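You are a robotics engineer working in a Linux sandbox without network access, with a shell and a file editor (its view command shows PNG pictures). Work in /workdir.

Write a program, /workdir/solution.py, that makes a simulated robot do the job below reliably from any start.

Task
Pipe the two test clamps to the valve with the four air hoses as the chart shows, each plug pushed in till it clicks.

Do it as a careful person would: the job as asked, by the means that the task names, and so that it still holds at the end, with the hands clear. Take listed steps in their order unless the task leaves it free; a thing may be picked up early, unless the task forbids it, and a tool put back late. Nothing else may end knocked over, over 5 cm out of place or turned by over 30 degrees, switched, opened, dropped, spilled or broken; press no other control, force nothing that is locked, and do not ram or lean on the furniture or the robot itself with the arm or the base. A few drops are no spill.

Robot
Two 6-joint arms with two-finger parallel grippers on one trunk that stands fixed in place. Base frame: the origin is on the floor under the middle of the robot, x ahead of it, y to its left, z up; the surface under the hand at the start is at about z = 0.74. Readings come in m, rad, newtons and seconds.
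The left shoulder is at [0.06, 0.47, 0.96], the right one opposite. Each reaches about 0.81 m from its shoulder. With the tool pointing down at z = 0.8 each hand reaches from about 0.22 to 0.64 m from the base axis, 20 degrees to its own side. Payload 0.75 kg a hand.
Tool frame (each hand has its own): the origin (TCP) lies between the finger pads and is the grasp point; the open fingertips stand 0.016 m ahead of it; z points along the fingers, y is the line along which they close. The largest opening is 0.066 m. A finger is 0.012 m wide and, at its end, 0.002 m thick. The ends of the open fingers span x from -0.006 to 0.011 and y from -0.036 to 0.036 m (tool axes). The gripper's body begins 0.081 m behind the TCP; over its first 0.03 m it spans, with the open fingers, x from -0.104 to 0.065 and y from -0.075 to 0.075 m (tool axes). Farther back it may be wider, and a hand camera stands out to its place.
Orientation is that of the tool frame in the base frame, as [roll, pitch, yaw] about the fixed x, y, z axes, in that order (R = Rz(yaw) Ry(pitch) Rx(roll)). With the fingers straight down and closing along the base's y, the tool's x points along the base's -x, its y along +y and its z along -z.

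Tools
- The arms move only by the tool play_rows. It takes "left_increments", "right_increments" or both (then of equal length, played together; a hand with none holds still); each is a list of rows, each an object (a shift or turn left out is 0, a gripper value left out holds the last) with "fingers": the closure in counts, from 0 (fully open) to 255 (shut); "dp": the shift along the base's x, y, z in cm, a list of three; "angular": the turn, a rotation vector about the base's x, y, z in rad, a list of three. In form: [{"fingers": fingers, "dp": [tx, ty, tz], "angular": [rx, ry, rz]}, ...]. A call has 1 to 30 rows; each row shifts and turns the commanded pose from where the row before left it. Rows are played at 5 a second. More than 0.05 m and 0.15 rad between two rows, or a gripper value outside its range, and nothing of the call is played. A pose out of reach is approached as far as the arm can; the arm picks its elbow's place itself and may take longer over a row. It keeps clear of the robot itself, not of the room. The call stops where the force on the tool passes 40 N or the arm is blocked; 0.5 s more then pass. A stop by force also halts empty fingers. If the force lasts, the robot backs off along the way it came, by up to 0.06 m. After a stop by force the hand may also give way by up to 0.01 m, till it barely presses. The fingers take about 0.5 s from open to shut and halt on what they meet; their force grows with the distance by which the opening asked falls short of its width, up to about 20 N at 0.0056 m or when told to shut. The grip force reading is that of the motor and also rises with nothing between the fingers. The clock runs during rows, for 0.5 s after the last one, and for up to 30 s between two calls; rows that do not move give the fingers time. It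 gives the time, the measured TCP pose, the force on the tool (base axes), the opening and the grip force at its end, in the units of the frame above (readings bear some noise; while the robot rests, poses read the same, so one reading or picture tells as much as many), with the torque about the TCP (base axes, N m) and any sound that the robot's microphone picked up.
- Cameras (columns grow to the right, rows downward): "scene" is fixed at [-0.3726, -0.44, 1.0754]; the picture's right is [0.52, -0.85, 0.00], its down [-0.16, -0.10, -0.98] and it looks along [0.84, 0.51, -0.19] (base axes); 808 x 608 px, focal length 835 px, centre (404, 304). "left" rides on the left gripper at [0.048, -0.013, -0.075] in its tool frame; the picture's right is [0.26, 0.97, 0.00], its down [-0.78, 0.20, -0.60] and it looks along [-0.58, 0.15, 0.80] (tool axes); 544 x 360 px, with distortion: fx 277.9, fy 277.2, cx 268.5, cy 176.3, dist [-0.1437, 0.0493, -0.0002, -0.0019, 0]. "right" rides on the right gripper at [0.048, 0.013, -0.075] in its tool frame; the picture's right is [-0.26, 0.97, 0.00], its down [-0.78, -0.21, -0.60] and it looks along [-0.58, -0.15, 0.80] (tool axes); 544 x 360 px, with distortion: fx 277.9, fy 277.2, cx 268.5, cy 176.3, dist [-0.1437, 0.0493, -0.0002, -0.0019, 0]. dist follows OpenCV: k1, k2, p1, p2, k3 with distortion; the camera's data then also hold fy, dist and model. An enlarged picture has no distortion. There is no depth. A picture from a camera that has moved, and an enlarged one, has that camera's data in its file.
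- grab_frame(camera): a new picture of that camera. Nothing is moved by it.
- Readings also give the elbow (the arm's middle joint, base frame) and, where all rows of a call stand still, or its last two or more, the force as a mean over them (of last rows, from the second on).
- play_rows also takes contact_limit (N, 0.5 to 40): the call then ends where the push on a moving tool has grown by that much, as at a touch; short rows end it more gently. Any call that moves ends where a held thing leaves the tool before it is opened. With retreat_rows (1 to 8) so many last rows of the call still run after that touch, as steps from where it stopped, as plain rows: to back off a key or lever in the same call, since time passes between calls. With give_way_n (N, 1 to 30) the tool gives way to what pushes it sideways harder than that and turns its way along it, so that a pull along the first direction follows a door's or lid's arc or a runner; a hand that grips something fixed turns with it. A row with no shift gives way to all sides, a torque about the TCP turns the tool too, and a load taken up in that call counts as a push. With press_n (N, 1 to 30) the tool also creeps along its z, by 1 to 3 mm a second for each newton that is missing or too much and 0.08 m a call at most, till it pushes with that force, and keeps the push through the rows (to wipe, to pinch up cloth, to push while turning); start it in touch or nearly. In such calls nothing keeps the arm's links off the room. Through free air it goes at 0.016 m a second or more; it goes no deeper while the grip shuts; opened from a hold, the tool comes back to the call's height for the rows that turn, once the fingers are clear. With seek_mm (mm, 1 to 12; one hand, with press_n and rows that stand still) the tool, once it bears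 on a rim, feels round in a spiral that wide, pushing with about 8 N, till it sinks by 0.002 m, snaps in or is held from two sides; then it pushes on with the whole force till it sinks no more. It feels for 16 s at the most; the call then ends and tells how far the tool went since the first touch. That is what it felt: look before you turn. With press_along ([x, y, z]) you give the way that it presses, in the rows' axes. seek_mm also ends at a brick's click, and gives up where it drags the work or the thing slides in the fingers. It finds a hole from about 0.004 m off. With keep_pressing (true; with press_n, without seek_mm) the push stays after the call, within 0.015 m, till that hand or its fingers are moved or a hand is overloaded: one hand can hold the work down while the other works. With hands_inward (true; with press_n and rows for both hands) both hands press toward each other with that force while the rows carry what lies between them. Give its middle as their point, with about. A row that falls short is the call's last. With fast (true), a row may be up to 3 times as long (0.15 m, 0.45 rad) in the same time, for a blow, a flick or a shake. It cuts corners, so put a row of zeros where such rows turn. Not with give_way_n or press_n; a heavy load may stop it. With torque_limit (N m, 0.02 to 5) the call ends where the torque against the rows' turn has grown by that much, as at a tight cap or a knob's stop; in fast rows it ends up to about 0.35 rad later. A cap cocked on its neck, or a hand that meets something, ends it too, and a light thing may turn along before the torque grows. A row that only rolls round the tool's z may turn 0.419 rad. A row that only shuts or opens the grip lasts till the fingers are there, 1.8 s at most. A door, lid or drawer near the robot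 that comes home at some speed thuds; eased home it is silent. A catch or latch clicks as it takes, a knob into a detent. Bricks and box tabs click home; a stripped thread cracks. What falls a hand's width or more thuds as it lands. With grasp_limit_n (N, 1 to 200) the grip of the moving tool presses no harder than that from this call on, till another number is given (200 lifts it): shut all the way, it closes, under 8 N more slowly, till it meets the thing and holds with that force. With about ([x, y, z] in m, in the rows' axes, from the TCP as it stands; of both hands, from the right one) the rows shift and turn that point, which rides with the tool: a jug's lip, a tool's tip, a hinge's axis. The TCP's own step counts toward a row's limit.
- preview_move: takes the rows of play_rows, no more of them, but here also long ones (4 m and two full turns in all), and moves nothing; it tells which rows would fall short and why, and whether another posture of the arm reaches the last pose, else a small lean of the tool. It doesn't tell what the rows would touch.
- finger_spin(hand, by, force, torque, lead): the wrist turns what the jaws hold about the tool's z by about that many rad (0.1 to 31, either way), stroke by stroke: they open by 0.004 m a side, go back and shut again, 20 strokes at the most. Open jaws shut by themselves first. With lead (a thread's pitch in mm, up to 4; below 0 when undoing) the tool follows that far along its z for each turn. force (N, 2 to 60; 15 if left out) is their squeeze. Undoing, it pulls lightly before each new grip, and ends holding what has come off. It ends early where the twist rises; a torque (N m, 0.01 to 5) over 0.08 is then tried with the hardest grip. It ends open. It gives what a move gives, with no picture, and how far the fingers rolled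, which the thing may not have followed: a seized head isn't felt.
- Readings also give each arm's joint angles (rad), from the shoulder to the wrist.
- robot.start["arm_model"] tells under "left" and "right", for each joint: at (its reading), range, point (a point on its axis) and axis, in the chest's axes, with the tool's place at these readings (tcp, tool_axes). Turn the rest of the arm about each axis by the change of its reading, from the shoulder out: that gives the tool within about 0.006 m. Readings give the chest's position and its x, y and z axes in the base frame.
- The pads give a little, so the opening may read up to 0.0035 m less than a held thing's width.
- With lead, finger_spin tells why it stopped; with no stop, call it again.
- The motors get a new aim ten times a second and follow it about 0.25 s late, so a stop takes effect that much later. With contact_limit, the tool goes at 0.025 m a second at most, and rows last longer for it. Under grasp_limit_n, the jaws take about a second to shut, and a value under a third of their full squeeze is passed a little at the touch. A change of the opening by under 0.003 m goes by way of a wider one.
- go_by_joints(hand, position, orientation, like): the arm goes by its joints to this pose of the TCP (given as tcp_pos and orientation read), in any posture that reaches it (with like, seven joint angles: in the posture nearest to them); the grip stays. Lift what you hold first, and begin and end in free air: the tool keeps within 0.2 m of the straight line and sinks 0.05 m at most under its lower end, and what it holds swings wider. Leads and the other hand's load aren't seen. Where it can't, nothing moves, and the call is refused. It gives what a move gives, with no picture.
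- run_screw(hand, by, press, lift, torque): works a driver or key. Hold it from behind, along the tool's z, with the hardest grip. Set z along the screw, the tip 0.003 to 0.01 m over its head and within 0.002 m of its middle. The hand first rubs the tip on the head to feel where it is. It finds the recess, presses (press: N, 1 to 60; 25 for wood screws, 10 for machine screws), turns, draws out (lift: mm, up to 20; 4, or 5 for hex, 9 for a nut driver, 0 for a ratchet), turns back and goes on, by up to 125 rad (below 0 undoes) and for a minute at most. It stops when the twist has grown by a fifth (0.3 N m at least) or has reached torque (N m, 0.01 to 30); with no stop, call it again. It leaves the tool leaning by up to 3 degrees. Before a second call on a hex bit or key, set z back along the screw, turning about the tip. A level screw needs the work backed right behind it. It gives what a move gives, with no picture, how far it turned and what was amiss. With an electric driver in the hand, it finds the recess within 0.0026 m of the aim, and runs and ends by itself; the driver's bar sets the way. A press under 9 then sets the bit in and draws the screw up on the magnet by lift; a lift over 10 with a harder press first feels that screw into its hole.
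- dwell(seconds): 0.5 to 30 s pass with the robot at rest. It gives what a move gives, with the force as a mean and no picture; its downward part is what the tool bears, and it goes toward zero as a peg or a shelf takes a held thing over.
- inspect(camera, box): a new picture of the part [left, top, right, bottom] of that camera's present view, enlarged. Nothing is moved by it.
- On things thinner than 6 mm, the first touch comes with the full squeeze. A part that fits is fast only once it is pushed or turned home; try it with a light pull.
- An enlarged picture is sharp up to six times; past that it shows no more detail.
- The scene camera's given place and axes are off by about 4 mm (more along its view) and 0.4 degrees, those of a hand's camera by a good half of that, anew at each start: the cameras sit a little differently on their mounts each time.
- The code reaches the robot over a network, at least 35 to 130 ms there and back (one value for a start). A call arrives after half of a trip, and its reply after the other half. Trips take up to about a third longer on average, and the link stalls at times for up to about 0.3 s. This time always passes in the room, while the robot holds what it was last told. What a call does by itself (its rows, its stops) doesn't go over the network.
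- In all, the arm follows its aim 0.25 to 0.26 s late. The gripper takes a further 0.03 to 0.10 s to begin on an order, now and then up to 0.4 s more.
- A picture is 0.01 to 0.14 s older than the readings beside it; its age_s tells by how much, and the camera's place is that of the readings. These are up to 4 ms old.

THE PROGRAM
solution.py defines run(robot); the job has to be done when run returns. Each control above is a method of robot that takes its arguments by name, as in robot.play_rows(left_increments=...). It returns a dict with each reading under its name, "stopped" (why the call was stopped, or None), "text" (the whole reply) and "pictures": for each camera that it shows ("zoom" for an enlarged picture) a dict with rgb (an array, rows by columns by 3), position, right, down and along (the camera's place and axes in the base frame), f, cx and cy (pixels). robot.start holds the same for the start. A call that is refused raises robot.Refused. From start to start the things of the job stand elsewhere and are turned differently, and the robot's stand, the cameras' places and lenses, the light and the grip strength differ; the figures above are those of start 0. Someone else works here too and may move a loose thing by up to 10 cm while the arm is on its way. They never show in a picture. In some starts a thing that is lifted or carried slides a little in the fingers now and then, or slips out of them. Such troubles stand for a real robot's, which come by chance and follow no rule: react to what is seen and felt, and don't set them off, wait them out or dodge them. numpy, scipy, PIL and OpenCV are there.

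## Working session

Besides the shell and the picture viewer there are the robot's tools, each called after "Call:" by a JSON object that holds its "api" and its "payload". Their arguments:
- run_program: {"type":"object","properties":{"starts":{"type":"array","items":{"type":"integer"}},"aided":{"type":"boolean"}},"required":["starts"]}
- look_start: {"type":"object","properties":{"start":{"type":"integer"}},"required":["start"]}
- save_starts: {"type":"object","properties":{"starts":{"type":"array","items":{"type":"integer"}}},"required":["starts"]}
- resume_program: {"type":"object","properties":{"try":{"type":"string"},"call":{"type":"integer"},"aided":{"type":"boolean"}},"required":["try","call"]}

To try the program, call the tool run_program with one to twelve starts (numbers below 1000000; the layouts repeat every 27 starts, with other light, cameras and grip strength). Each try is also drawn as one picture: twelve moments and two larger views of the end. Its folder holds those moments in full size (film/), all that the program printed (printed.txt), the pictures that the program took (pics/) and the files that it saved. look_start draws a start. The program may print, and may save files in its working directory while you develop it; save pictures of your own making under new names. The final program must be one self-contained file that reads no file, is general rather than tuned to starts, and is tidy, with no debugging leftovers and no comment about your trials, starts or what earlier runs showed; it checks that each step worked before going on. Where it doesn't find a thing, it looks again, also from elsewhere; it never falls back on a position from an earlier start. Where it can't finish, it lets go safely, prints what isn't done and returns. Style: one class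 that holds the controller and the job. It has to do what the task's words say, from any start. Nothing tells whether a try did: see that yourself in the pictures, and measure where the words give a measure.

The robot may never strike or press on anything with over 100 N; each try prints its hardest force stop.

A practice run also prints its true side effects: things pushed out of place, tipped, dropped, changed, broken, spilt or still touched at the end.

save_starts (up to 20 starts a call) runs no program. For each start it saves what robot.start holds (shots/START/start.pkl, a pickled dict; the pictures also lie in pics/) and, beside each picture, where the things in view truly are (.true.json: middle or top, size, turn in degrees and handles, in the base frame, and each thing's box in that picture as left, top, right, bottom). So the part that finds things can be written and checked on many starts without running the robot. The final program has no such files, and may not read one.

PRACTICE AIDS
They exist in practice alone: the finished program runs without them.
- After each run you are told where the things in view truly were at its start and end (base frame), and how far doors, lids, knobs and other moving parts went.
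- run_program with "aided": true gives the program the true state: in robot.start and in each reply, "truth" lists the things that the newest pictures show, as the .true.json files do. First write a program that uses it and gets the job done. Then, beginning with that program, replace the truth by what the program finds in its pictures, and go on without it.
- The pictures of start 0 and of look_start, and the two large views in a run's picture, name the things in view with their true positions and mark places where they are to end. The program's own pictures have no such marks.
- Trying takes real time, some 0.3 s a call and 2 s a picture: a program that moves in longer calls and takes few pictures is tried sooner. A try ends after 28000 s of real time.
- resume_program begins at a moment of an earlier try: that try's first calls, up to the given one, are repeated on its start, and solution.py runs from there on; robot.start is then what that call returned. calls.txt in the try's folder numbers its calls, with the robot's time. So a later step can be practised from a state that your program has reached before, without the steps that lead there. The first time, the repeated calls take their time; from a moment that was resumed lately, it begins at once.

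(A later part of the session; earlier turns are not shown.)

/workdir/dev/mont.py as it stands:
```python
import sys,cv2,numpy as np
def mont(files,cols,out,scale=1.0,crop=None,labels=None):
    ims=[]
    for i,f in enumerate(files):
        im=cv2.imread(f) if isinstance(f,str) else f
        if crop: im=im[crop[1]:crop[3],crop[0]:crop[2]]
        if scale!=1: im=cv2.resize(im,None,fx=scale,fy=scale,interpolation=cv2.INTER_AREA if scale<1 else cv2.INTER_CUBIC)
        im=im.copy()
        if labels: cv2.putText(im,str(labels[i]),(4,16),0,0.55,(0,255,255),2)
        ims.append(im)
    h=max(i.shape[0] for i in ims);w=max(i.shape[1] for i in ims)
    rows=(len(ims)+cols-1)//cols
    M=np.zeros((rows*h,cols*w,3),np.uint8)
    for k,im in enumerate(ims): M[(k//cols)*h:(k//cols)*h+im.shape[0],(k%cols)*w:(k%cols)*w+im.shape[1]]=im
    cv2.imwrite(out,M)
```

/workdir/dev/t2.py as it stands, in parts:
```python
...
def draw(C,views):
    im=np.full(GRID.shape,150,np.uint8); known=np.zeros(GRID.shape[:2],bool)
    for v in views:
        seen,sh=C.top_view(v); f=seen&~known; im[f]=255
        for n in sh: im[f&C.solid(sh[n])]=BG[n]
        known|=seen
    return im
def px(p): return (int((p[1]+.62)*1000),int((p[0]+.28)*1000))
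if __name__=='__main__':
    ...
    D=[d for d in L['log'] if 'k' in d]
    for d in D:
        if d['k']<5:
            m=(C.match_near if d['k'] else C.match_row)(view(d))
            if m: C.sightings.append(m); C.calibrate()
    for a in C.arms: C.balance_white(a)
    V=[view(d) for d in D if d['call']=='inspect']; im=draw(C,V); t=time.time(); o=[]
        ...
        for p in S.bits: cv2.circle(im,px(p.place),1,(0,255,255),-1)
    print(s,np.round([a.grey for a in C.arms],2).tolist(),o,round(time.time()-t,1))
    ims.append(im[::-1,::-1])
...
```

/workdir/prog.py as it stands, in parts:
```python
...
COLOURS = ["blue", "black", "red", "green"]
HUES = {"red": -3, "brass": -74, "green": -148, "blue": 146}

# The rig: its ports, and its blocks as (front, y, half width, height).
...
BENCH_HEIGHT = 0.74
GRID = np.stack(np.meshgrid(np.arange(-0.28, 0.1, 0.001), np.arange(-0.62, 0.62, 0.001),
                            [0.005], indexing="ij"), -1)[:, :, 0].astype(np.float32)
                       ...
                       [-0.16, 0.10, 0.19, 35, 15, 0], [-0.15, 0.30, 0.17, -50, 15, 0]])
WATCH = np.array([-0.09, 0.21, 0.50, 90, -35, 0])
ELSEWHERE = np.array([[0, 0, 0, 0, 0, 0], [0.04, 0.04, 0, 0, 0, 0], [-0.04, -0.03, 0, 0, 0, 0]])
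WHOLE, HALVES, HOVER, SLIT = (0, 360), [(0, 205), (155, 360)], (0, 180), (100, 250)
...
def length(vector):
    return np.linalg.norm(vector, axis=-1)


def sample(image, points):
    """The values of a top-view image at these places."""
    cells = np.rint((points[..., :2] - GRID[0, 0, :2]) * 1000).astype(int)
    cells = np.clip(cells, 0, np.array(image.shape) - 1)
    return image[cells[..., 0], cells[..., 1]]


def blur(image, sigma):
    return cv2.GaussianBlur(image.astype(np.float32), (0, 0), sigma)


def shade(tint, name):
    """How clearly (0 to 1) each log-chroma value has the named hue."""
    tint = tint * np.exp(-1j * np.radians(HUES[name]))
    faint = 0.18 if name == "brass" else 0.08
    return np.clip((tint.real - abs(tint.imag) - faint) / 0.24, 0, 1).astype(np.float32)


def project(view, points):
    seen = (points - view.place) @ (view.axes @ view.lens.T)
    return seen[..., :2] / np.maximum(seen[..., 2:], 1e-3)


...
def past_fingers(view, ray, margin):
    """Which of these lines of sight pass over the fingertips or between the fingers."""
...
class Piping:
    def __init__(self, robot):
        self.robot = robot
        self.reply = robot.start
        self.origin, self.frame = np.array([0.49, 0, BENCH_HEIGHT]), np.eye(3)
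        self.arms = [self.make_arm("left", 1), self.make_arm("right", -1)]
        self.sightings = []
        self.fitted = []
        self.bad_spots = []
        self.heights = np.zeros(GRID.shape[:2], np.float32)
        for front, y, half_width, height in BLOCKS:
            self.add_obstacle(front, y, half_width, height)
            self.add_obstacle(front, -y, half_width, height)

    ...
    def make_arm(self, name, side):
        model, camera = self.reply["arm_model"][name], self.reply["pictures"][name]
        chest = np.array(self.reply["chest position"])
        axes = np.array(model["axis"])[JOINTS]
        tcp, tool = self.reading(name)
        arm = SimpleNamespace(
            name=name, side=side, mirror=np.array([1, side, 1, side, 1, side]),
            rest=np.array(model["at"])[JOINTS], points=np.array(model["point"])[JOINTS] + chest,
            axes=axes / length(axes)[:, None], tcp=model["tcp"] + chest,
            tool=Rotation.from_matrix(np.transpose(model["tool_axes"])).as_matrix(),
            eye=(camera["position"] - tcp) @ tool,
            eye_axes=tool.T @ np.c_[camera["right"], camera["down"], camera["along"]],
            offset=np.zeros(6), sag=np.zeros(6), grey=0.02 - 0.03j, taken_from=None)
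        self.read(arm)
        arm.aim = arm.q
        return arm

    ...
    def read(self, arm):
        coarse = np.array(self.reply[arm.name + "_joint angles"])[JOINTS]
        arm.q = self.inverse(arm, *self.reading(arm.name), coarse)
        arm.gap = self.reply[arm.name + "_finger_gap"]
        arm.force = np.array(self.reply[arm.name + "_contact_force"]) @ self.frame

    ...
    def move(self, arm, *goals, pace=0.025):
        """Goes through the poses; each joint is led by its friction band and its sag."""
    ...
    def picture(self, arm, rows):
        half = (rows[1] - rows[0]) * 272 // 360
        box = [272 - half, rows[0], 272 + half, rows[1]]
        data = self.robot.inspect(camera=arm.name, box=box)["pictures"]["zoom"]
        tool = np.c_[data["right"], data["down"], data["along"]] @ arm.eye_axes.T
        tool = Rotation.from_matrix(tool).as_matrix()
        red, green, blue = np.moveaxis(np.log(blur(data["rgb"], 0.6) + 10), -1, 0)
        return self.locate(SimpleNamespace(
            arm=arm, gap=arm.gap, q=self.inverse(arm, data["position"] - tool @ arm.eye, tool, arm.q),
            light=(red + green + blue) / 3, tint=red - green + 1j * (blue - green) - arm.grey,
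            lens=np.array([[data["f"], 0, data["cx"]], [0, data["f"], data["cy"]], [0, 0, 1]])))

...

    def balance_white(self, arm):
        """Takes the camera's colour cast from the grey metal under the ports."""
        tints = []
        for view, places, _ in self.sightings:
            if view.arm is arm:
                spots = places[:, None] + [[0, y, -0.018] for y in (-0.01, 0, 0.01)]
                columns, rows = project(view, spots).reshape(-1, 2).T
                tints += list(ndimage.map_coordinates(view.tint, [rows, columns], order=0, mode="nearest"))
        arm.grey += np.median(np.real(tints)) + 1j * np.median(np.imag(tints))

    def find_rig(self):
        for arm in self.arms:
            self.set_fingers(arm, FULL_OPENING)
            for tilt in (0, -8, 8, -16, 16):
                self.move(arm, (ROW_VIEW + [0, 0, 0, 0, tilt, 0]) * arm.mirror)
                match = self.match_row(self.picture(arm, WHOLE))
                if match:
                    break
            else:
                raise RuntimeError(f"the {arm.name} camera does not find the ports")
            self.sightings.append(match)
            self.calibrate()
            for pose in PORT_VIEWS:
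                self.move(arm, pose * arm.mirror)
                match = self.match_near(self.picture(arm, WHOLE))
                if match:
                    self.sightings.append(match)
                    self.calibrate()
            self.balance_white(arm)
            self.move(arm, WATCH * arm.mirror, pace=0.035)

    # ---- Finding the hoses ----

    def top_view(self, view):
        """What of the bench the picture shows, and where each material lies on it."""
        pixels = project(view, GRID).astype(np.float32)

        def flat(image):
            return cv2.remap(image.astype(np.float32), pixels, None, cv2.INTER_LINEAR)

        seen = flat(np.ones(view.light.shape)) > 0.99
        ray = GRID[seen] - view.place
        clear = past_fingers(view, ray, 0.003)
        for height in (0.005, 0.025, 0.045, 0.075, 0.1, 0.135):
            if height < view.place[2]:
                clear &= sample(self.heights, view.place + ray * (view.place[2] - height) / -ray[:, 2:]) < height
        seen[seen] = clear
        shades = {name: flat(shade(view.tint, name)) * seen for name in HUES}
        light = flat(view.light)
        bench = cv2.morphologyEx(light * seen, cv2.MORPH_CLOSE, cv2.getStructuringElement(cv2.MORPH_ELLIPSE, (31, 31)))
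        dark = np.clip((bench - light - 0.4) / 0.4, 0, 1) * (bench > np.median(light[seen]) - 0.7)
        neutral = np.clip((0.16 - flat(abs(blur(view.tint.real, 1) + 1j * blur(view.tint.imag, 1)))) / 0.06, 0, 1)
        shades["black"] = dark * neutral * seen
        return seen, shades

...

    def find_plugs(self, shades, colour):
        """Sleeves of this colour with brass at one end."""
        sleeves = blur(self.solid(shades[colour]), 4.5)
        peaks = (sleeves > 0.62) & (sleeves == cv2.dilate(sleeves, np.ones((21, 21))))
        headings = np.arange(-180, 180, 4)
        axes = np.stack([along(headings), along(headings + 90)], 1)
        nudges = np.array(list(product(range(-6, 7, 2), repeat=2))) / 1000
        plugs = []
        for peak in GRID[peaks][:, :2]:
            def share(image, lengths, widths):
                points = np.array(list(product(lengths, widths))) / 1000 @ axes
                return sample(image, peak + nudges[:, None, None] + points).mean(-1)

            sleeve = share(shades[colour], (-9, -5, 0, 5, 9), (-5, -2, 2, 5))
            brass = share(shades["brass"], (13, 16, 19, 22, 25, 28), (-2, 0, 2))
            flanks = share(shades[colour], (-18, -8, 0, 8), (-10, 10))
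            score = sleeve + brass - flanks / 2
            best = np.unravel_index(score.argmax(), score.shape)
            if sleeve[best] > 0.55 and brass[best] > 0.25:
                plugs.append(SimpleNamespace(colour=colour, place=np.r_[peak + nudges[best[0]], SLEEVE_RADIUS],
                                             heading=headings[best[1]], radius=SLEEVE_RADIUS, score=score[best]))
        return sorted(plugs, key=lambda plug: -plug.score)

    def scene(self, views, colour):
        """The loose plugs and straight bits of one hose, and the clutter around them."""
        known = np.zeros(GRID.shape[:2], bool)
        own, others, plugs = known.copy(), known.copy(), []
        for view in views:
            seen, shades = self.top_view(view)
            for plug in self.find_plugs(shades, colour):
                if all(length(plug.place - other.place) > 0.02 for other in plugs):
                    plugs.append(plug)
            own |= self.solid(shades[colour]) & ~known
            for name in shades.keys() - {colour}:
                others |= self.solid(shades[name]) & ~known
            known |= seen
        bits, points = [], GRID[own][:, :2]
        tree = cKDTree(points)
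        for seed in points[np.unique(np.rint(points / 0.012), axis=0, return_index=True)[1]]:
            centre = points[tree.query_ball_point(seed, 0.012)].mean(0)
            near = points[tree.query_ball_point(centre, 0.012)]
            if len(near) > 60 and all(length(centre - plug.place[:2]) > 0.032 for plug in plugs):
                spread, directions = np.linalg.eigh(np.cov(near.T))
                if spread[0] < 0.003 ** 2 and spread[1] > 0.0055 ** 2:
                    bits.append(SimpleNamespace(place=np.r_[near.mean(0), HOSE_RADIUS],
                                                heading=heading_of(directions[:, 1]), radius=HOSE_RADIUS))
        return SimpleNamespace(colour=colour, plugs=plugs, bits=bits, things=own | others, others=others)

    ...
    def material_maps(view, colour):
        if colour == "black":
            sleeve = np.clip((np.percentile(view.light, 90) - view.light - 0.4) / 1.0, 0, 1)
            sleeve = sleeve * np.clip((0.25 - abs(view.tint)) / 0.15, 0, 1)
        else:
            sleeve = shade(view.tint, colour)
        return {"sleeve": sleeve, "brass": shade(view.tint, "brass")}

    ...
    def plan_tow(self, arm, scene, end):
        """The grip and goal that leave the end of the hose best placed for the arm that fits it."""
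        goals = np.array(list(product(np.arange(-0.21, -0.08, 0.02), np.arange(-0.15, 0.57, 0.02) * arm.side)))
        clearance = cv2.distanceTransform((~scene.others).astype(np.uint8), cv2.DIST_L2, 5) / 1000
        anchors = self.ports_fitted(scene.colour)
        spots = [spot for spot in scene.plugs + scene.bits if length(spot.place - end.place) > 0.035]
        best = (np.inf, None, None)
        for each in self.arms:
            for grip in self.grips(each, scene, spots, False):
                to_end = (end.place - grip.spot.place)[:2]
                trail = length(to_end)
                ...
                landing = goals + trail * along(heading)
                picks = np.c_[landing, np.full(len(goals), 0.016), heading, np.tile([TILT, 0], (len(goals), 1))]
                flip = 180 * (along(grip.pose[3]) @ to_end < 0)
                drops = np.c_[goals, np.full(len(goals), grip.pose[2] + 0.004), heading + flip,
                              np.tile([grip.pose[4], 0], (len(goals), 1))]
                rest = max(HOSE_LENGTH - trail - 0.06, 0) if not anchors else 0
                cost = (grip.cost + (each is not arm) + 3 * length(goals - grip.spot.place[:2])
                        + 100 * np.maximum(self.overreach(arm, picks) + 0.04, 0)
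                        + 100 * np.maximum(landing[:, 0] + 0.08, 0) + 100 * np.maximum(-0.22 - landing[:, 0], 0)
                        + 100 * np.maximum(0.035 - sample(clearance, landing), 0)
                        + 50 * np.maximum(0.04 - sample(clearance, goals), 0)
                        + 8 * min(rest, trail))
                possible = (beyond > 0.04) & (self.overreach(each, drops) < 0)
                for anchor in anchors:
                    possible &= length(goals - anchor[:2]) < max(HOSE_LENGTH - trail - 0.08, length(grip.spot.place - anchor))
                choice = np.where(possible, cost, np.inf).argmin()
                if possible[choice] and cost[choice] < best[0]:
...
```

View /workdir/tmp/p1.png

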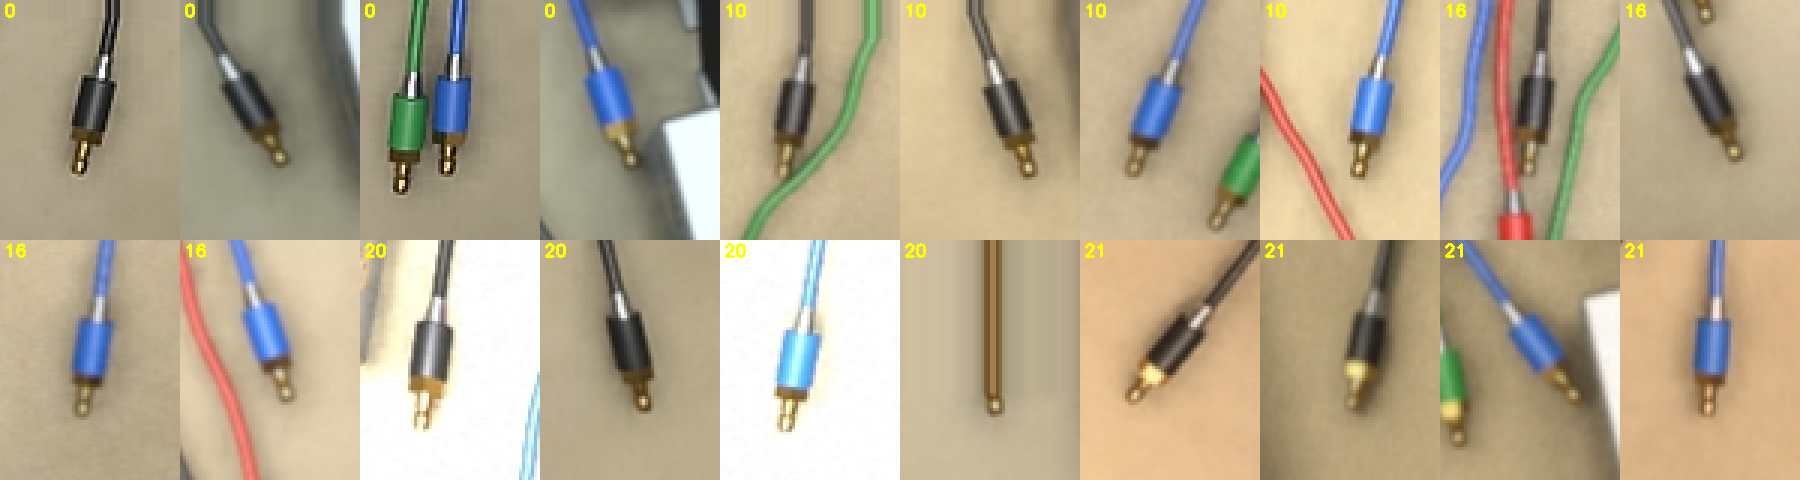

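```bash
cd /workdir && python3 - <<'E'
s=open('prog.py').read()
def rep(a,b,n=1):
    global s
    assert s.count(a)==n,(a,s.count(a)); s=s.replace(a,b)
rep('''HUES = {"red": -3, "brass": -74, "green": -148, "blue": 146}
''','''# Hues as seen against the bench: the direction in log-chroma and the strength at which they begin.
HUES = {"red": (3, 0.1), "brass": (-72, 0.06), "green": (-157, 0.08), "blue": (132, 0.17)}
''')
rep('''    tint = tint * np.exp(-1j * np.radians(HUES[name]))
    faint = 0.18 if name == "brass" else 0.08
''','''    direction, faint = HUES[name]
    tint = tint * np.exp(-1j * np.radians(direction))
''')
rep('np.arange(-0.28, 0.1, 0.001)','np.arange(-0.32, 0.1, 0.001)')
rep('grey=0.02 - 0.03j','bench=0.07 - 0.17j')
rep('- arm.grey,','- arm.bench,')
rep('WATCH = np.array([-0.09, 0.21,','WATCH = np.array([-0.09, 0.24,')
rep('''        self.sightings = []
''','''        self.sightings = []
        self.edge = -0.3
''')
a=s.index('    def balance_white'); b=s.index('    def find_rig')
s=s[:a]+'''    def study_bench(self, arm):
        """Finds the bench's front edge, and its colour as this camera shows it."""
        view = self.picture(arm, WHOLE)
        seen, flat = self.visible(view)
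        light = np.ma.median(np.ma.array(flat(view.light), mask=~seen), axis=1)
        x = GRID[:, 0, 0]
        level = np.ma.median(light[(x > -0.15) & (x < -0.03)])
        self.edge = x[np.ma.filled(light < level - 0.25, False) & (x < -0.15)].max(initial=self.edge)
        if level < np.log(240):
            seen &= GRID[..., 0] > self.edge
            arm.bench += np.median(flat(view.tint.real)[seen]) + 1j * np.median(flat(view.tint.imag)[seen])

'''+s[b:]
rep('''            self.balance_white(arm)
            self.move(arm, WATCH * arm.mirror, pace=0.035)
''','''            self.move(arm, WATCH * arm.mirror, pace=0.035)
            self.study_bench(arm)
''')
a=s.index('    def top_view'); b=s.index('    def find_plugs')
s=s[:a]+'''    def visible(self, view):
        """What of the bench the picture shows, and a function that turns a picture into a top view."""
        pixels = project(view, GRID).astype(np.float32)

        def flat(image):
            return cv2.remap(image.astype(np.float32), pixels, None, cv2.INTER_LINEAR)

        seen = (flat(np.ones(view.light.shape)) > 0.99) & (GRID[..., 0] > self.edge)
        ray = GRID[seen] - view.place
        clear = past_fingers(view, ray, 0.003) & (length(ray) < 0.73)
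        for height in (0.005, 0.025, 0.045, 0.075, 0.1, 0.135):
            if height < view.place[2]:
                clear &= sample(self.heights, view.place + ray * (view.place[2] - height) / -ray[:, 2:]) < height
        seen[seen] = clear
        return seen, flat

    def top_view(self, view):
        """What of the bench the picture shows, and a mask of each material on it."""
        seen, flat = self.visible(view)
        masks = {name: solid(seen & (flat(shade(view.tint, name)) > 0.3), 3) for name in HUES}
        coloured = ndimage.binary_dilation(np.any(list(masks.values()), axis=0))
        light = flat(view.light)
        around = cv2.morphologyEx(light * seen, cv2.MORPH_CLOSE, disc(33))
        masks["black"] = solid(seen & ~coloured & (around - light > 0.5) & (flat(greyness(view.tint)) > 0.5), 7)
        return seen, masks

'''+s[b:]
rep('''def project(view, points):''','''def greyness(tint):
    """How clearly (0 to 1) each log-chroma value is neutral, unlike a shadow on the bench."""
    tint = blur(tint.real, 1) + 1j * blur(tint.imag, 1)
    return np.clip(1.5 - abs(tint - (-0.08 + 0.2j)) / 0.17, 0, 1)


def disc(size):
    return cv2.getStructuringElement(cv2.MORPH_ELLIPSE, (size, size))


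def solid(mask, size):
    """The mask with its highlights filled in and its specks left out."""
    mask = cv2.morphologyEx(mask.astype(np.uint8), cv2.MORPH_CLOSE, disc(size))
    _, labels, stats, _ = cv2.connectedComponentsWithStats(mask)
    return (stats[:, cv2.CC_STAT_AREA] > 25)[labels] & (mask > 0)


def project(view, points):''')
rep('blur(self.solid(shades[colour]), 4.5)','blur(shades[colour], 4.5)')
rep('self.solid(shades[colour])','shades[colour]'); rep('self.solid(shades[name])','shades[name]')
s=s.replace('shades','masks')
rep('''            sleeve = sleeve * np.clip((0.25 - abs(view.tint)) / 0.15, 0, 1)
''','''            sleeve = sleeve * greyness(view.tint)
''')
rep('np.arange(-0.21, -0.08, 0.02)','np.arange(-0.09, self.edge + 0.035, -0.02)')
rep('np.maximum(-0.22 - landing[:, 0], 0)','np.maximum(self.edge + 0.035 - landing[:, 0], 0)')
open('prog.py','w').write(s)
s=open('dev/t2.py').read()
rep('C.solid(sh[n])','sh[n]'); rep('(p[0]+.28)','(p[0]+.32)')
rep('for a in C.arms: C.balance_white(a)','''for d in D:
        if d['k']==7 and d['call']=='grab_frame': v=view(d); C.study_bench(v.arm)''')
rep('np.round([a.grey for a in C.arms],2).tolist()','["%.2f %.2f"%(a.bench.real,a.bench.imag) for a in C.arms],round(float(C.edge),3)')
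open('dev/t2.py','w').write(s)
E
python3 dev/t2.py
```

```text
0 ['0.06 -0.16', '0.01 -0.14'] -0.254 [('blue', [1.67, 1.94], 58), ('black', [1.9, 1.9], 56), ('red', [2.0, 1.94], 56), ('green', [1.83, 2.0], 52)] 3.4
5 ['0.03 -0.11', '0.04 -0.13'] -0.252 [('blue', [1.83, 1.78], 62), ('black', [2.0, 1.14], 51), ('red', [1.94, 2.0], 62), ('green', [1.78, 2.0], 61)] 3.4
10 ['0.08 -0.20', '0.10 -0.23'] -0.246 [('blue', [1.61, 1.61], 56), ('black', [1.63, 1.74], 30), ('red', [1.78, 2.0], 57), ('green', [1.67, 1.61], 59)] 3.1
16 ['0.08 -0.18', '0.08 -0.17'] -0.252 [('blue', [1.61, 1.33], 50), ('black', [1.47, 1.69], 24), ('red', [1.28, 0.98, 1.33], 50), ('green', [1.67, 1.78], 52)] 3.0
20 ['0.07 -0.17', '0.07 -0.18'] -0.25 [('blue', [1.56, 1.78], 55), ('black', [1.67, 1.85], 46), ('red', [1.39, 1.94], 56), ('green', [1.61, 1.56], 51)] 2.8
21 ['0.16 -0.26', '0.11 -0.26'] -0.243 [('blue', [1.61, 1.94], 50), ('black', [1.49, 1.26], 23), ('red', [1.83, 2.0], 53), ('green', [1.78, 1.67], 57)] 3.2
```

View /workdir/tmp/p1.png

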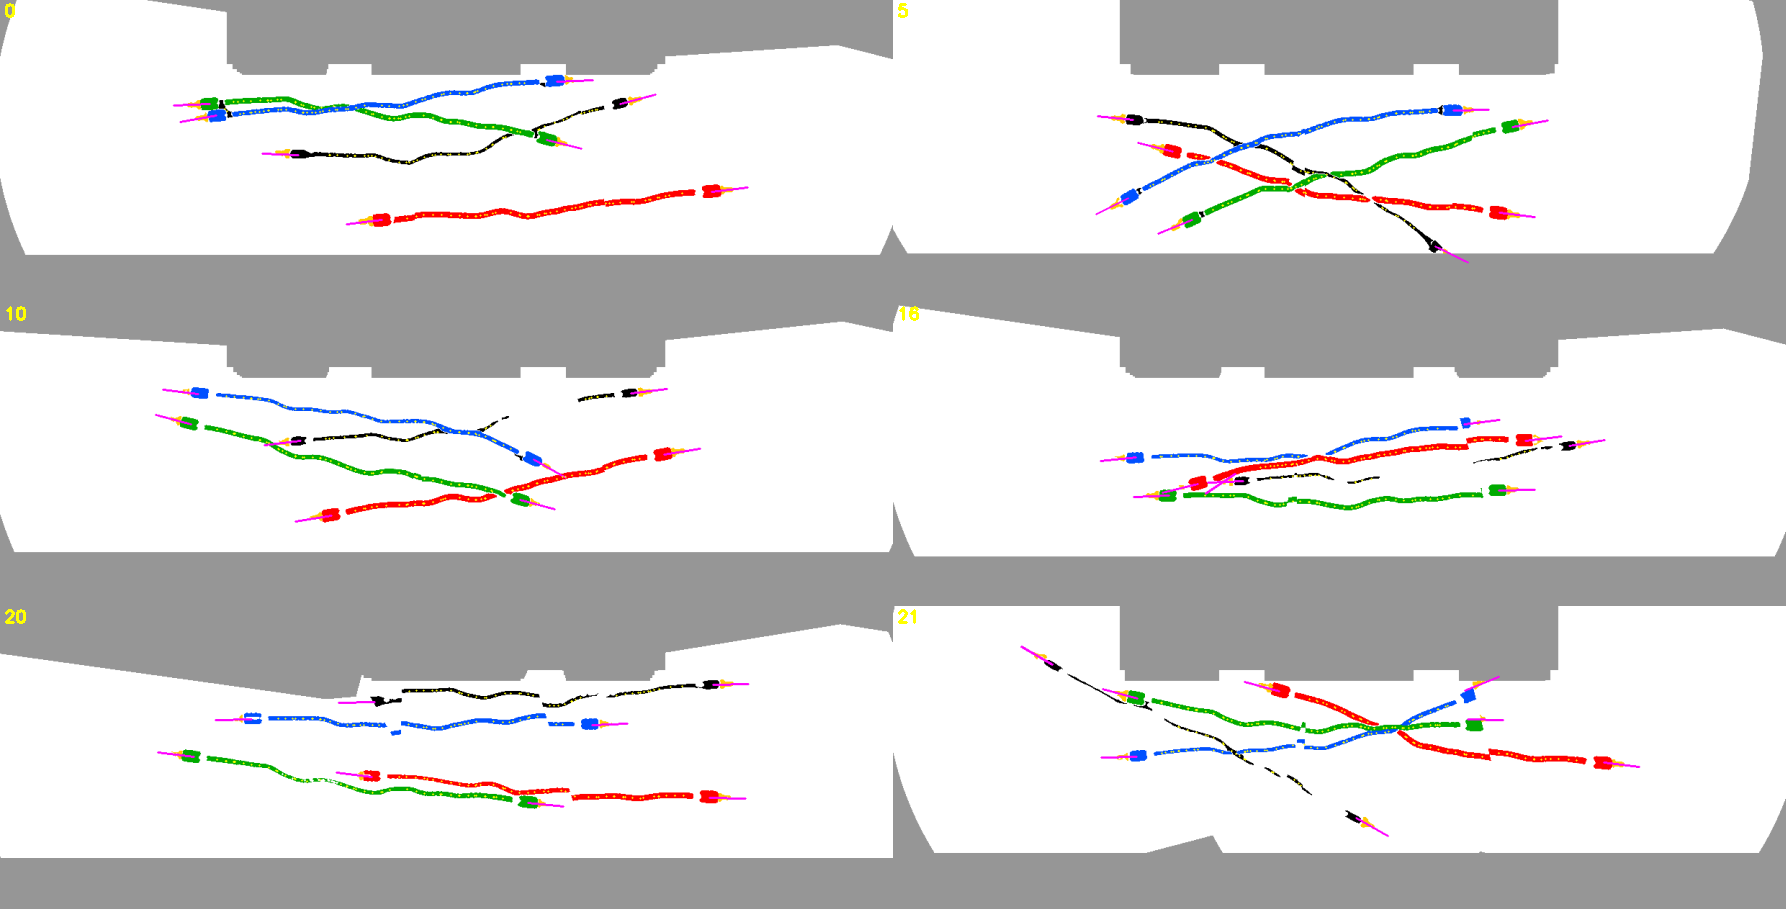

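```bash
cd /workdir && ls && ls dev runs | head -80 && wc -l prog.py && sed -n 1,330p prog.py
```

```text
dev
pics
prog.py
runs
shots
solution.py
src
start0
tmp
dev:
__pycache__
an1.py
an2.py
an3.py
an4.py
an5.py
an6.py
an7.py
an8.py
lab.py
mont.py
plot.py
pm.py
rec.py
t1.py
t2.py
t3.py

runs:
002_start1
004_start0
005_start0
005_start2
005_start29
006_start0
007_start0
008_start0
009_start0
010_start0
011_start0
011_start10
011_start16
011_start20
011_start21
011_start5
834 prog.py
"""Pipes the two test clamps to the valve with the four air hoses.

Lengths are in metres. All places are in the rig's frame: its origin is on the bench under the
middle of the row of ports, x goes into the ports, y to the left and z up. A pose is
[x, y, z, heading, tilt, roll], the angles in degrees; a held plug points along the heading.
"""
from itertools import combinations, product
from types import SimpleNamespace

import cv2
import numpy as np
from scipy import ndimage
from scipy.optimize import least_squares, minimize
from scipy.spatial import cKDTree
from scipy.spatial.transform import Rotation

# The chart, in an order in which no fitted hose hangs across a port that is still open.
CHART = [("blue", "A1"), ("black", "B1"), ("red", "B2"), ("green", "A2"),
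         ("black", "SILL OPEN"), ("blue", "SILL SHUT"), ("red", "BELT SHUT"), ("green", "BELT OPEN")]
COLOURS = ["blue", "black", "red", "green"]
# Hues as seen against the bench: the direction in log-chroma and the strength at which they begin.
HUES = {"red": (3, 0.1), "brass": (-72, 0.06), "green": (-157, 0.08), "blue": (132, 0.17)}

# The rig: its ports, and its blocks as (front, y, half width, height).
PORTS = {name: np.array([0, y, 0.040]) for name, y in [
    ("SILL SHUT", 0.255), ("SILL OPEN", 0.195), ("A1", 0.075), ("B1", 0.025),
    ("A2", -0.025), ("B2", -0.075), ("BELT SHUT", -0.195), ("BELT OPEN", -0.255)]}
ROW = np.array(list(PORTS.values()))
BLOCKS = [(0, 0, 0.1, 0.075), (0.005, 0.05, 0.015, 0.1), (0, 0.225, 0.055, 0.075),
          (0.035, 0.225, 0.035, 0.135), (0.015, 0.15, 0.15, 0.012)]
PORT_RADIUS, PORT_BORE = 0.008, 0.0043
BENCH_HEIGHT = 0.74
GRID = np.stack(np.meshgrid(np.arange(-0.32, 0.1, 0.001), np.arange(-0.62, 0.62, 0.001),
                            [0.005], indexing="ij"), -1)[:, :, 0].astype(np.float32)

# A plug, from the middle of its sleeve towards its tip: (material, [(length, radius), ...]).
PLUG = [("other", [(-0.04, 0.0033), (-0.0205, 0.0033)]),
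        ("other", [(-0.0205, 0.0037), (-0.011, 0.0055)]),
        ("sleeve", [(-0.011, 0.0075), (0.011, 0.0075)]),
        ("brass", [(0.011, 0.007), (0.0175, 0.007)]),
        ("brass", [(0.0175, 0.0035), (0.028, 0.0035), (0.0305, 0.0025), (0.0315, 0.0005)])]
NOSE, SLEEVE_RADIUS, HOSE_RADIUS, HOSE_LENGTH = 0.0315, 0.0075, 0.0033, 0.465

# The arm: the half width of each joint's friction band (rad) and its stiffness (N m/rad).
JOINTS = [0, 1, 3, 4, 5, 6]
PLAY = np.array([0.002, 0.019, 0.008, 0, 0, 0])
STIFFNESS = np.array([140, 320, 290, 76, 220, 200])
WRIST, REACH = 0.2, 0.575
FINGERS_DOWN = np.diag([-1.0, 1.0, -1.0])
FINGERTIP, FINGER_SLOPE, FULL_OPENING = 0.016, 0.35, 0.066
GRIPPER = np.array(
    [(x * (0.006 + FINGER_SLOPE * d), y * (0.014 + 0.5 * d), FINGERTIP - d)
     for d in np.arange(0.004, 0.07, 0.008) for x in (-1, 0, 1) for y in (-1, 1)]
    + [(x, y, -0.08) for x in np.linspace(-0.035, 0.035, 5) for y in np.linspace(-0.075, 0.075, 11)]
    + [(x, y, z) for x, z in ((0.065, -0.07), (-0.06, -0.1), (-0.104, -0.1)) for y in (-0.02, 0, 0.02)])
TILT = 20

# Poses of the left hand (mirrored for the right one) and the picture rows that are enlarged.
ROW_VIEW = np.array([-0.22, 0.10, 0.29, -15, 35, 0])
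PORT_VIEWS = np.array([[-0.16, 0.26, 0.19, 0, 20, 0], [-0.15, 0.06, 0.15, 0, 20, 0],
                       [-0.16, 0.10, 0.19, 35, 15, 0], [-0.15, 0.30, 0.17, -50, 15, 0]])
WATCH = np.array([-0.09, 0.24, 0.50, 90, -35, 0])
ELSEWHERE = np.array([[0, 0, 0, 0, 0, 0], [0.04, 0.04, 0, 0, 0, 0], [-0.04, -0.03, 0, 0, 0, 0]])
WHOLE, HALVES, HOVER, SLIT = (0, 360), [(0, 205), (155, 360)], (0, 180), (100, 250)
TRIES = 10


def turn(vector):
    return Rotation.from_rotvec(vector).as_matrix()


def turn_between(a, b):
    return Rotation.from_matrix(b @ a.T).as_rotvec()


def tool_axes(pose):
    heading, tilt, roll = np.asarray(pose, float)[..., 3:].T
    angles = np.stack([heading, roll, -tilt], -1)
    return Rotation.from_euler("ZXY", angles, degrees=True).as_matrix() @ FINGERS_DOWN


def shifted(pose, shift):
    return np.concatenate([pose[..., :3] + shift, pose[..., 3:]], -1)


def drawn_back(pose, distance):
    return shifted(pose, -distance * tool_axes(pose)[..., 2])


def wrap(angle, about=0):
    return (angle - about + 180) % 360 - 180 + about


def along(heading):
    return np.stack([np.cos(np.radians(heading)), np.sin(np.radians(heading))], -1)


def heading_of(vector):
    return np.degrees(np.arctan2(vector[..., 1], vector[..., 0]))


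def length(vector):
    return np.linalg.norm(vector, axis=-1)


def sample(image, points):
    """The values of a top-view image at these places."""
    cells = np.rint((points[..., :2] - GRID[0, 0, :2]) * 1000).astype(int)
    cells = np.clip(cells, 0, np.array(image.shape) - 1)
    return image[cells[..., 0], cells[..., 1]]


def blur(image, sigma):
    return cv2.GaussianBlur(image.astype(np.float32), (0, 0), sigma)


def shade(tint, name):
    """How clearly (0 to 1) each log-chroma value has the named hue."""
    direction, faint = HUES[name]
    tint = tint * np.exp(-1j * np.radians(direction))
    return np.clip((tint.real - abs(tint.imag) - faint) / 0.24, 0, 1).astype(np.float32)


def greyness(tint):
    """How clearly (0 to 1) each log-chroma value is neutral, unlike a shadow on the bench."""
    tint = blur(tint.real, 1) + 1j * blur(tint.imag, 1)
    return np.clip(1.5 - abs(tint - (-0.08 + 0.2j)) / 0.17, 0, 1)


def disc(size):
    return cv2.getStructuringElement(cv2.MORPH_ELLIPSE, (size, size))


def solid(mask, size):
    """The mask with its highlights filled in and its specks left out."""
    mask = cv2.morphologyEx(mask.astype(np.uint8), cv2.MORPH_CLOSE, disc(size))
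    _, labels, stats, _ = cv2.connectedComponentsWithStats(mask)
    return (stats[:, cv2.CC_STAT_AREA] > 25)[labels] & (mask > 0)


def project(view, points):
    seen = (points - view.place) @ (view.axes @ view.lens.T)
    return seen[..., :2] / np.maximum(seen[..., 2:], 1e-3)


def rays(view, pixels):
    return np.insert(pixels, 2, 1, axis=-1) @ (view.axes @ np.linalg.inv(view.lens)).T


def unproject(view, pixels, height):
    ray = rays(view, pixels)
    return view.place + ray * (height - view.place[2]) / np.minimum(ray[..., 2:], -1e-3)


def past_fingers(view, ray, margin):
    """Which of these lines of sight pass over the fingertips or between the fingers."""
    x, y, z = np.moveaxis(ray @ view.tool, -1, 0)
    eye = view.arm.eye
    half_width = 0.006 + FINGER_SLOPE * (FINGERTIP - eye[2])
    tip = (FINGERTIP - eye[2]) / np.maximum(z, 1e-6)
    enter = (eye[0] - half_width) / np.maximum(-x - FINGER_SLOPE * z, 1e-6)
    leave = np.minimum(tip, (eye[0] + half_width) / np.maximum(FINGER_SLOPE * z - x, 1e-6))
    widest = np.maximum(abs(eye[1] + enter * y), abs(eye[1] + leave * y))
    return (eye[0] + tip * x > 0.011 + margin) | (widest < view.gap / 2 - margin)


def plug_parts(centre, axis):
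    """A plug as convex parts: (material, points)."""
    across = np.cross(axis, [0, 0, 1]) / np.hypot(axis[0], axis[1])
    rim = along(np.arange(0, 360, 15)) @ [across, np.cross(axis, across)]
    return [(material, np.concatenate([centre + s * axis + r * rim for s, r in rings]))
            for material, rings in PLUG]


def port_parts(centre):
    corners = np.insert(along(np.arange(30, 390, 30)), 0, 0, axis=1)
    return [("brass", centre + PORT_RADIUS * corners[::2]), ("other", centre + PORT_BORE * corners - [1e-4, 0, 0])]


def fit_outline(view, maps, weight, parts_of, start, spread, sizes):
    """The parameters at which the parts' outlines lie best on the edges of the material maps."""
    def misfit(steps, edges):
        drawing = np.zeros(weight.shape, np.uint8)
        parts = parts_of(start + steps * spread)
        for material, points in sorted(parts, key=lambda part: -length(part[1].mean(0) - view.place)):
            outline = cv2.convexHull(np.rint(project(view, points) * 16).astype(np.int32))
            cv2.fillConvexPoly(drawing, outline, ("other", *maps).index(material), shift=4)
        return 0.15 * steps @ steps - sum(edge[drawing == index].sum() for index, edge in enumerate(edges, 1))

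    scale = view.lens[0, 0] / length(parts_of(start)[0][1].mean(0) - view.place)
    steps = np.zeros(len(start))
    for size in sizes:
        sigma = size * scale
        near, far = (blur(weight, s) + 1e-3 for s in (sigma / 2, sigma * 1.5))
        edges = [(blur(m * weight, sigma / 2) / near - blur(m * weight, sigma * 1.5) / far) * weight
                 / (sigma * scale * 0.0004) for m in maps.values()]
        simplex = steps + np.vstack([np.zeros(len(start)), np.eye(len(start))]) * size / sizes[0]
        steps = minimize(misfit, steps, (edges,), "Nelder-Mead",
                         options={"initial_simplex": simplex, "xatol": 0.03, "fatol": 0.03}).x
    return start + steps * spread


class Piping:
    def __init__(self, robot):
        self.robot = robot
        self.reply = robot.start
        self.origin, self.frame = np.array([0.49, 0, BENCH_HEIGHT]), np.eye(3)
        self.arms = [self.make_arm("left", 1), self.make_arm("right", -1)]
        self.sightings = []
        self.edge = -0.3
        self.fitted = []
        self.bad_spots = []
        self.heights = np.zeros(GRID.shape[:2], np.float32)
        for front, y, half_width, height in BLOCKS:
            self.add_obstacle(front, y, half_width, height)
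            self.add_obstacle(front, -y, half_width, height)

    def add_obstacle(self, front, y, half_width, height):
        margin = 0.004
        area = (GRID[..., 0] > front - margin) & (abs(GRID[..., 1] - y) < half_width + margin)
        self.heights[area] = np.maximum(self.heights[area], height + margin)

    # ---- The arms ----

    def make_arm(self, name, side):
        model, camera = self.reply["arm_model"][name], self.reply["pictures"][name]
        chest = np.array(self.reply["chest position"])
        axes = np.array(model["axis"])[JOINTS]
        tcp, tool = self.reading(name)
        arm = SimpleNamespace(
            name=name, side=side, mirror=np.array([1, side, 1, side, 1, side]),
            rest=np.array(model["at"])[JOINTS], points=np.array(model["point"])[JOINTS] + chest,
            axes=axes / length(axes)[:, None], tcp=model["tcp"] + chest,
            tool=Rotation.from_matrix(np.transpose(model["tool_axes"])).as_matrix(),
            eye=(camera["position"] - tcp) @ tool,
            eye_axes=tool.T @ np.c_[camera["right"], camera["down"], camera["along"]],
            offset=np.zeros(6), sag=np.zeros(6), bench=0.07 - 0.17j, taken_from=None)
        self.read(arm)
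        arm.aim = arm.q
        return arm

    def reading(self, name):
        turned = Rotation.from_euler("xyz", self.reply[name + "_orientation"])
        return np.array(self.reply[name + "_tcp_pos"]), turned.as_matrix()

    def read(self, arm):
        coarse = np.array(self.reply[arm.name + "_joint angles"])[JOINTS]
        arm.q = self.inverse(arm, *self.reading(arm.name), coarse)
        arm.gap = self.reply[arm.name + "_finger_gap"]
        arm.force = np.array(self.reply[arm.name + "_contact_force"]) @ self.frame

    @staticmethod
    def forward(arm, q):
        """The tool's place, axes and Jacobian in the base frame."""
        R, shift, axes, points = np.eye(3), np.zeros(3), [], []
        for axis, point, step in zip(arm.axes, arm.points, turn(arm.axes * (q - arm.rest)[:, None])):
            axes.append(R @ axis)
            points.append(R @ point + shift)
            shift = shift + R @ (point - step @ point)
            R = R @ step
        tcp = R @ arm.tcp + shift
        return tcp, R @ arm.tool, np.hstack([np.cross(axes, tcp - np.array(points)), axes]).T

    def inverse(self, arm, tcp, tool, q):
        for _ in range(30):
            p, R, J = self.forward(arm, q)
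            error = np.r_[tcp - p, turn_between(R, tool)]
            if abs(error).max() < 1e-6:
                break
            step = np.linalg.solve(J.T @ J + 1e-6 * np.eye(6), J.T @ error)
            q = q + step * min(1, 0.4 / abs(step).max())
        return q

    def hand(self, arm, q):
        """The tool's true place and axes at these joint readings."""
        p, R, _ = self.forward(arm, q + arm.offset)
        return (p - self.origin) @ self.frame, self.frame.T @ R

    def joints(self, arm, pose, q):
        """The joint readings, near q, at which the tool truly has this pose."""
        place, axes = self.origin + self.frame @ pose[:3], self.frame @ tool_axes(pose)
        return self.inverse(arm, place, axes, q + arm.offset) - arm.offset

    def pose(self, arm):
        p, R = self.hand(arm, arm.q)
        heading, roll, tilt = Rotation.from_matrix(R @ FINGERS_DOWN).as_euler("ZXY", degrees=True)
        return self.unwound(arm, np.r_[p, heading, -tilt, roll])

    def to_wrist(self, arm, poses):
        return drawn_back(poses, WRIST)[..., :3] - (arm.points[1] - self.origin) @ self.frame

    def unwound(self, arm, pose):
        """The pose with its heading counted so that the wrist stays within its range."""
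        return np.r_[pose[:3], wrap(pose[3], heading_of(self.to_wrist(arm, pose))), pose[4:]]

    def overreach(self, arm, poses):
        """How far the poses lie beyond the arm's reach; a degree of twist counts as 1 mm."""
        wrist = self.to_wrist(arm, poses)
        twist = abs(wrap(poses[..., 3] - heading_of(wrist)))
        return np.max([length(wrist) - REACH, 0.19 - length(wrist), (twist - 150) / 1000], axis=0)

    def collides(self, poses):
        points = poses[..., None, :3] + GRIPPER @ np.swapaxes(tool_axes(poses), -1, -2)
        heights = sample(self.heights, points)
        return ((heights > 0) & (points[..., 2] < heights)).any(-1)

    def send(self, arm, rows):
        self.reply = self.robot.play_rows(**{arm.name + "_increments": rows})
        for each in self.arms:
            self.read(each)
        if self.reply["stopped"]:
            arm.aim = arm.q + arm.sag
            raise RuntimeError(f"the {arm.name} arm was stopped: {self.reply['stopped']}")

    def aim(self, arm, aims):
        """Leads the commanded pose through these joint angles."""
        rows, last = [], self.forward(arm, arm.aim)
        for aim in aims:
            now = self.forward(arm, aim)
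            shift, twist = now[0] - last[0], turn_between(last[1], now[1])
            count = int(max(length(shift) / 0.04, length(twist) / 0.14)) + 1
            rows += [{"dp": list(100 * shift / count), "angular": list(twist / count)}] * count
            last = now
        arm.aim = aims[-1]
        for first in range(0, len(rows), 30):
            self.send(arm, rows[first:first + 30])

    def move(self, arm, *goals, pace=0.025):
        """Goes through the poses; each joint is led by its friction band and its sag."""
        path = [self.pose(arm)]
```

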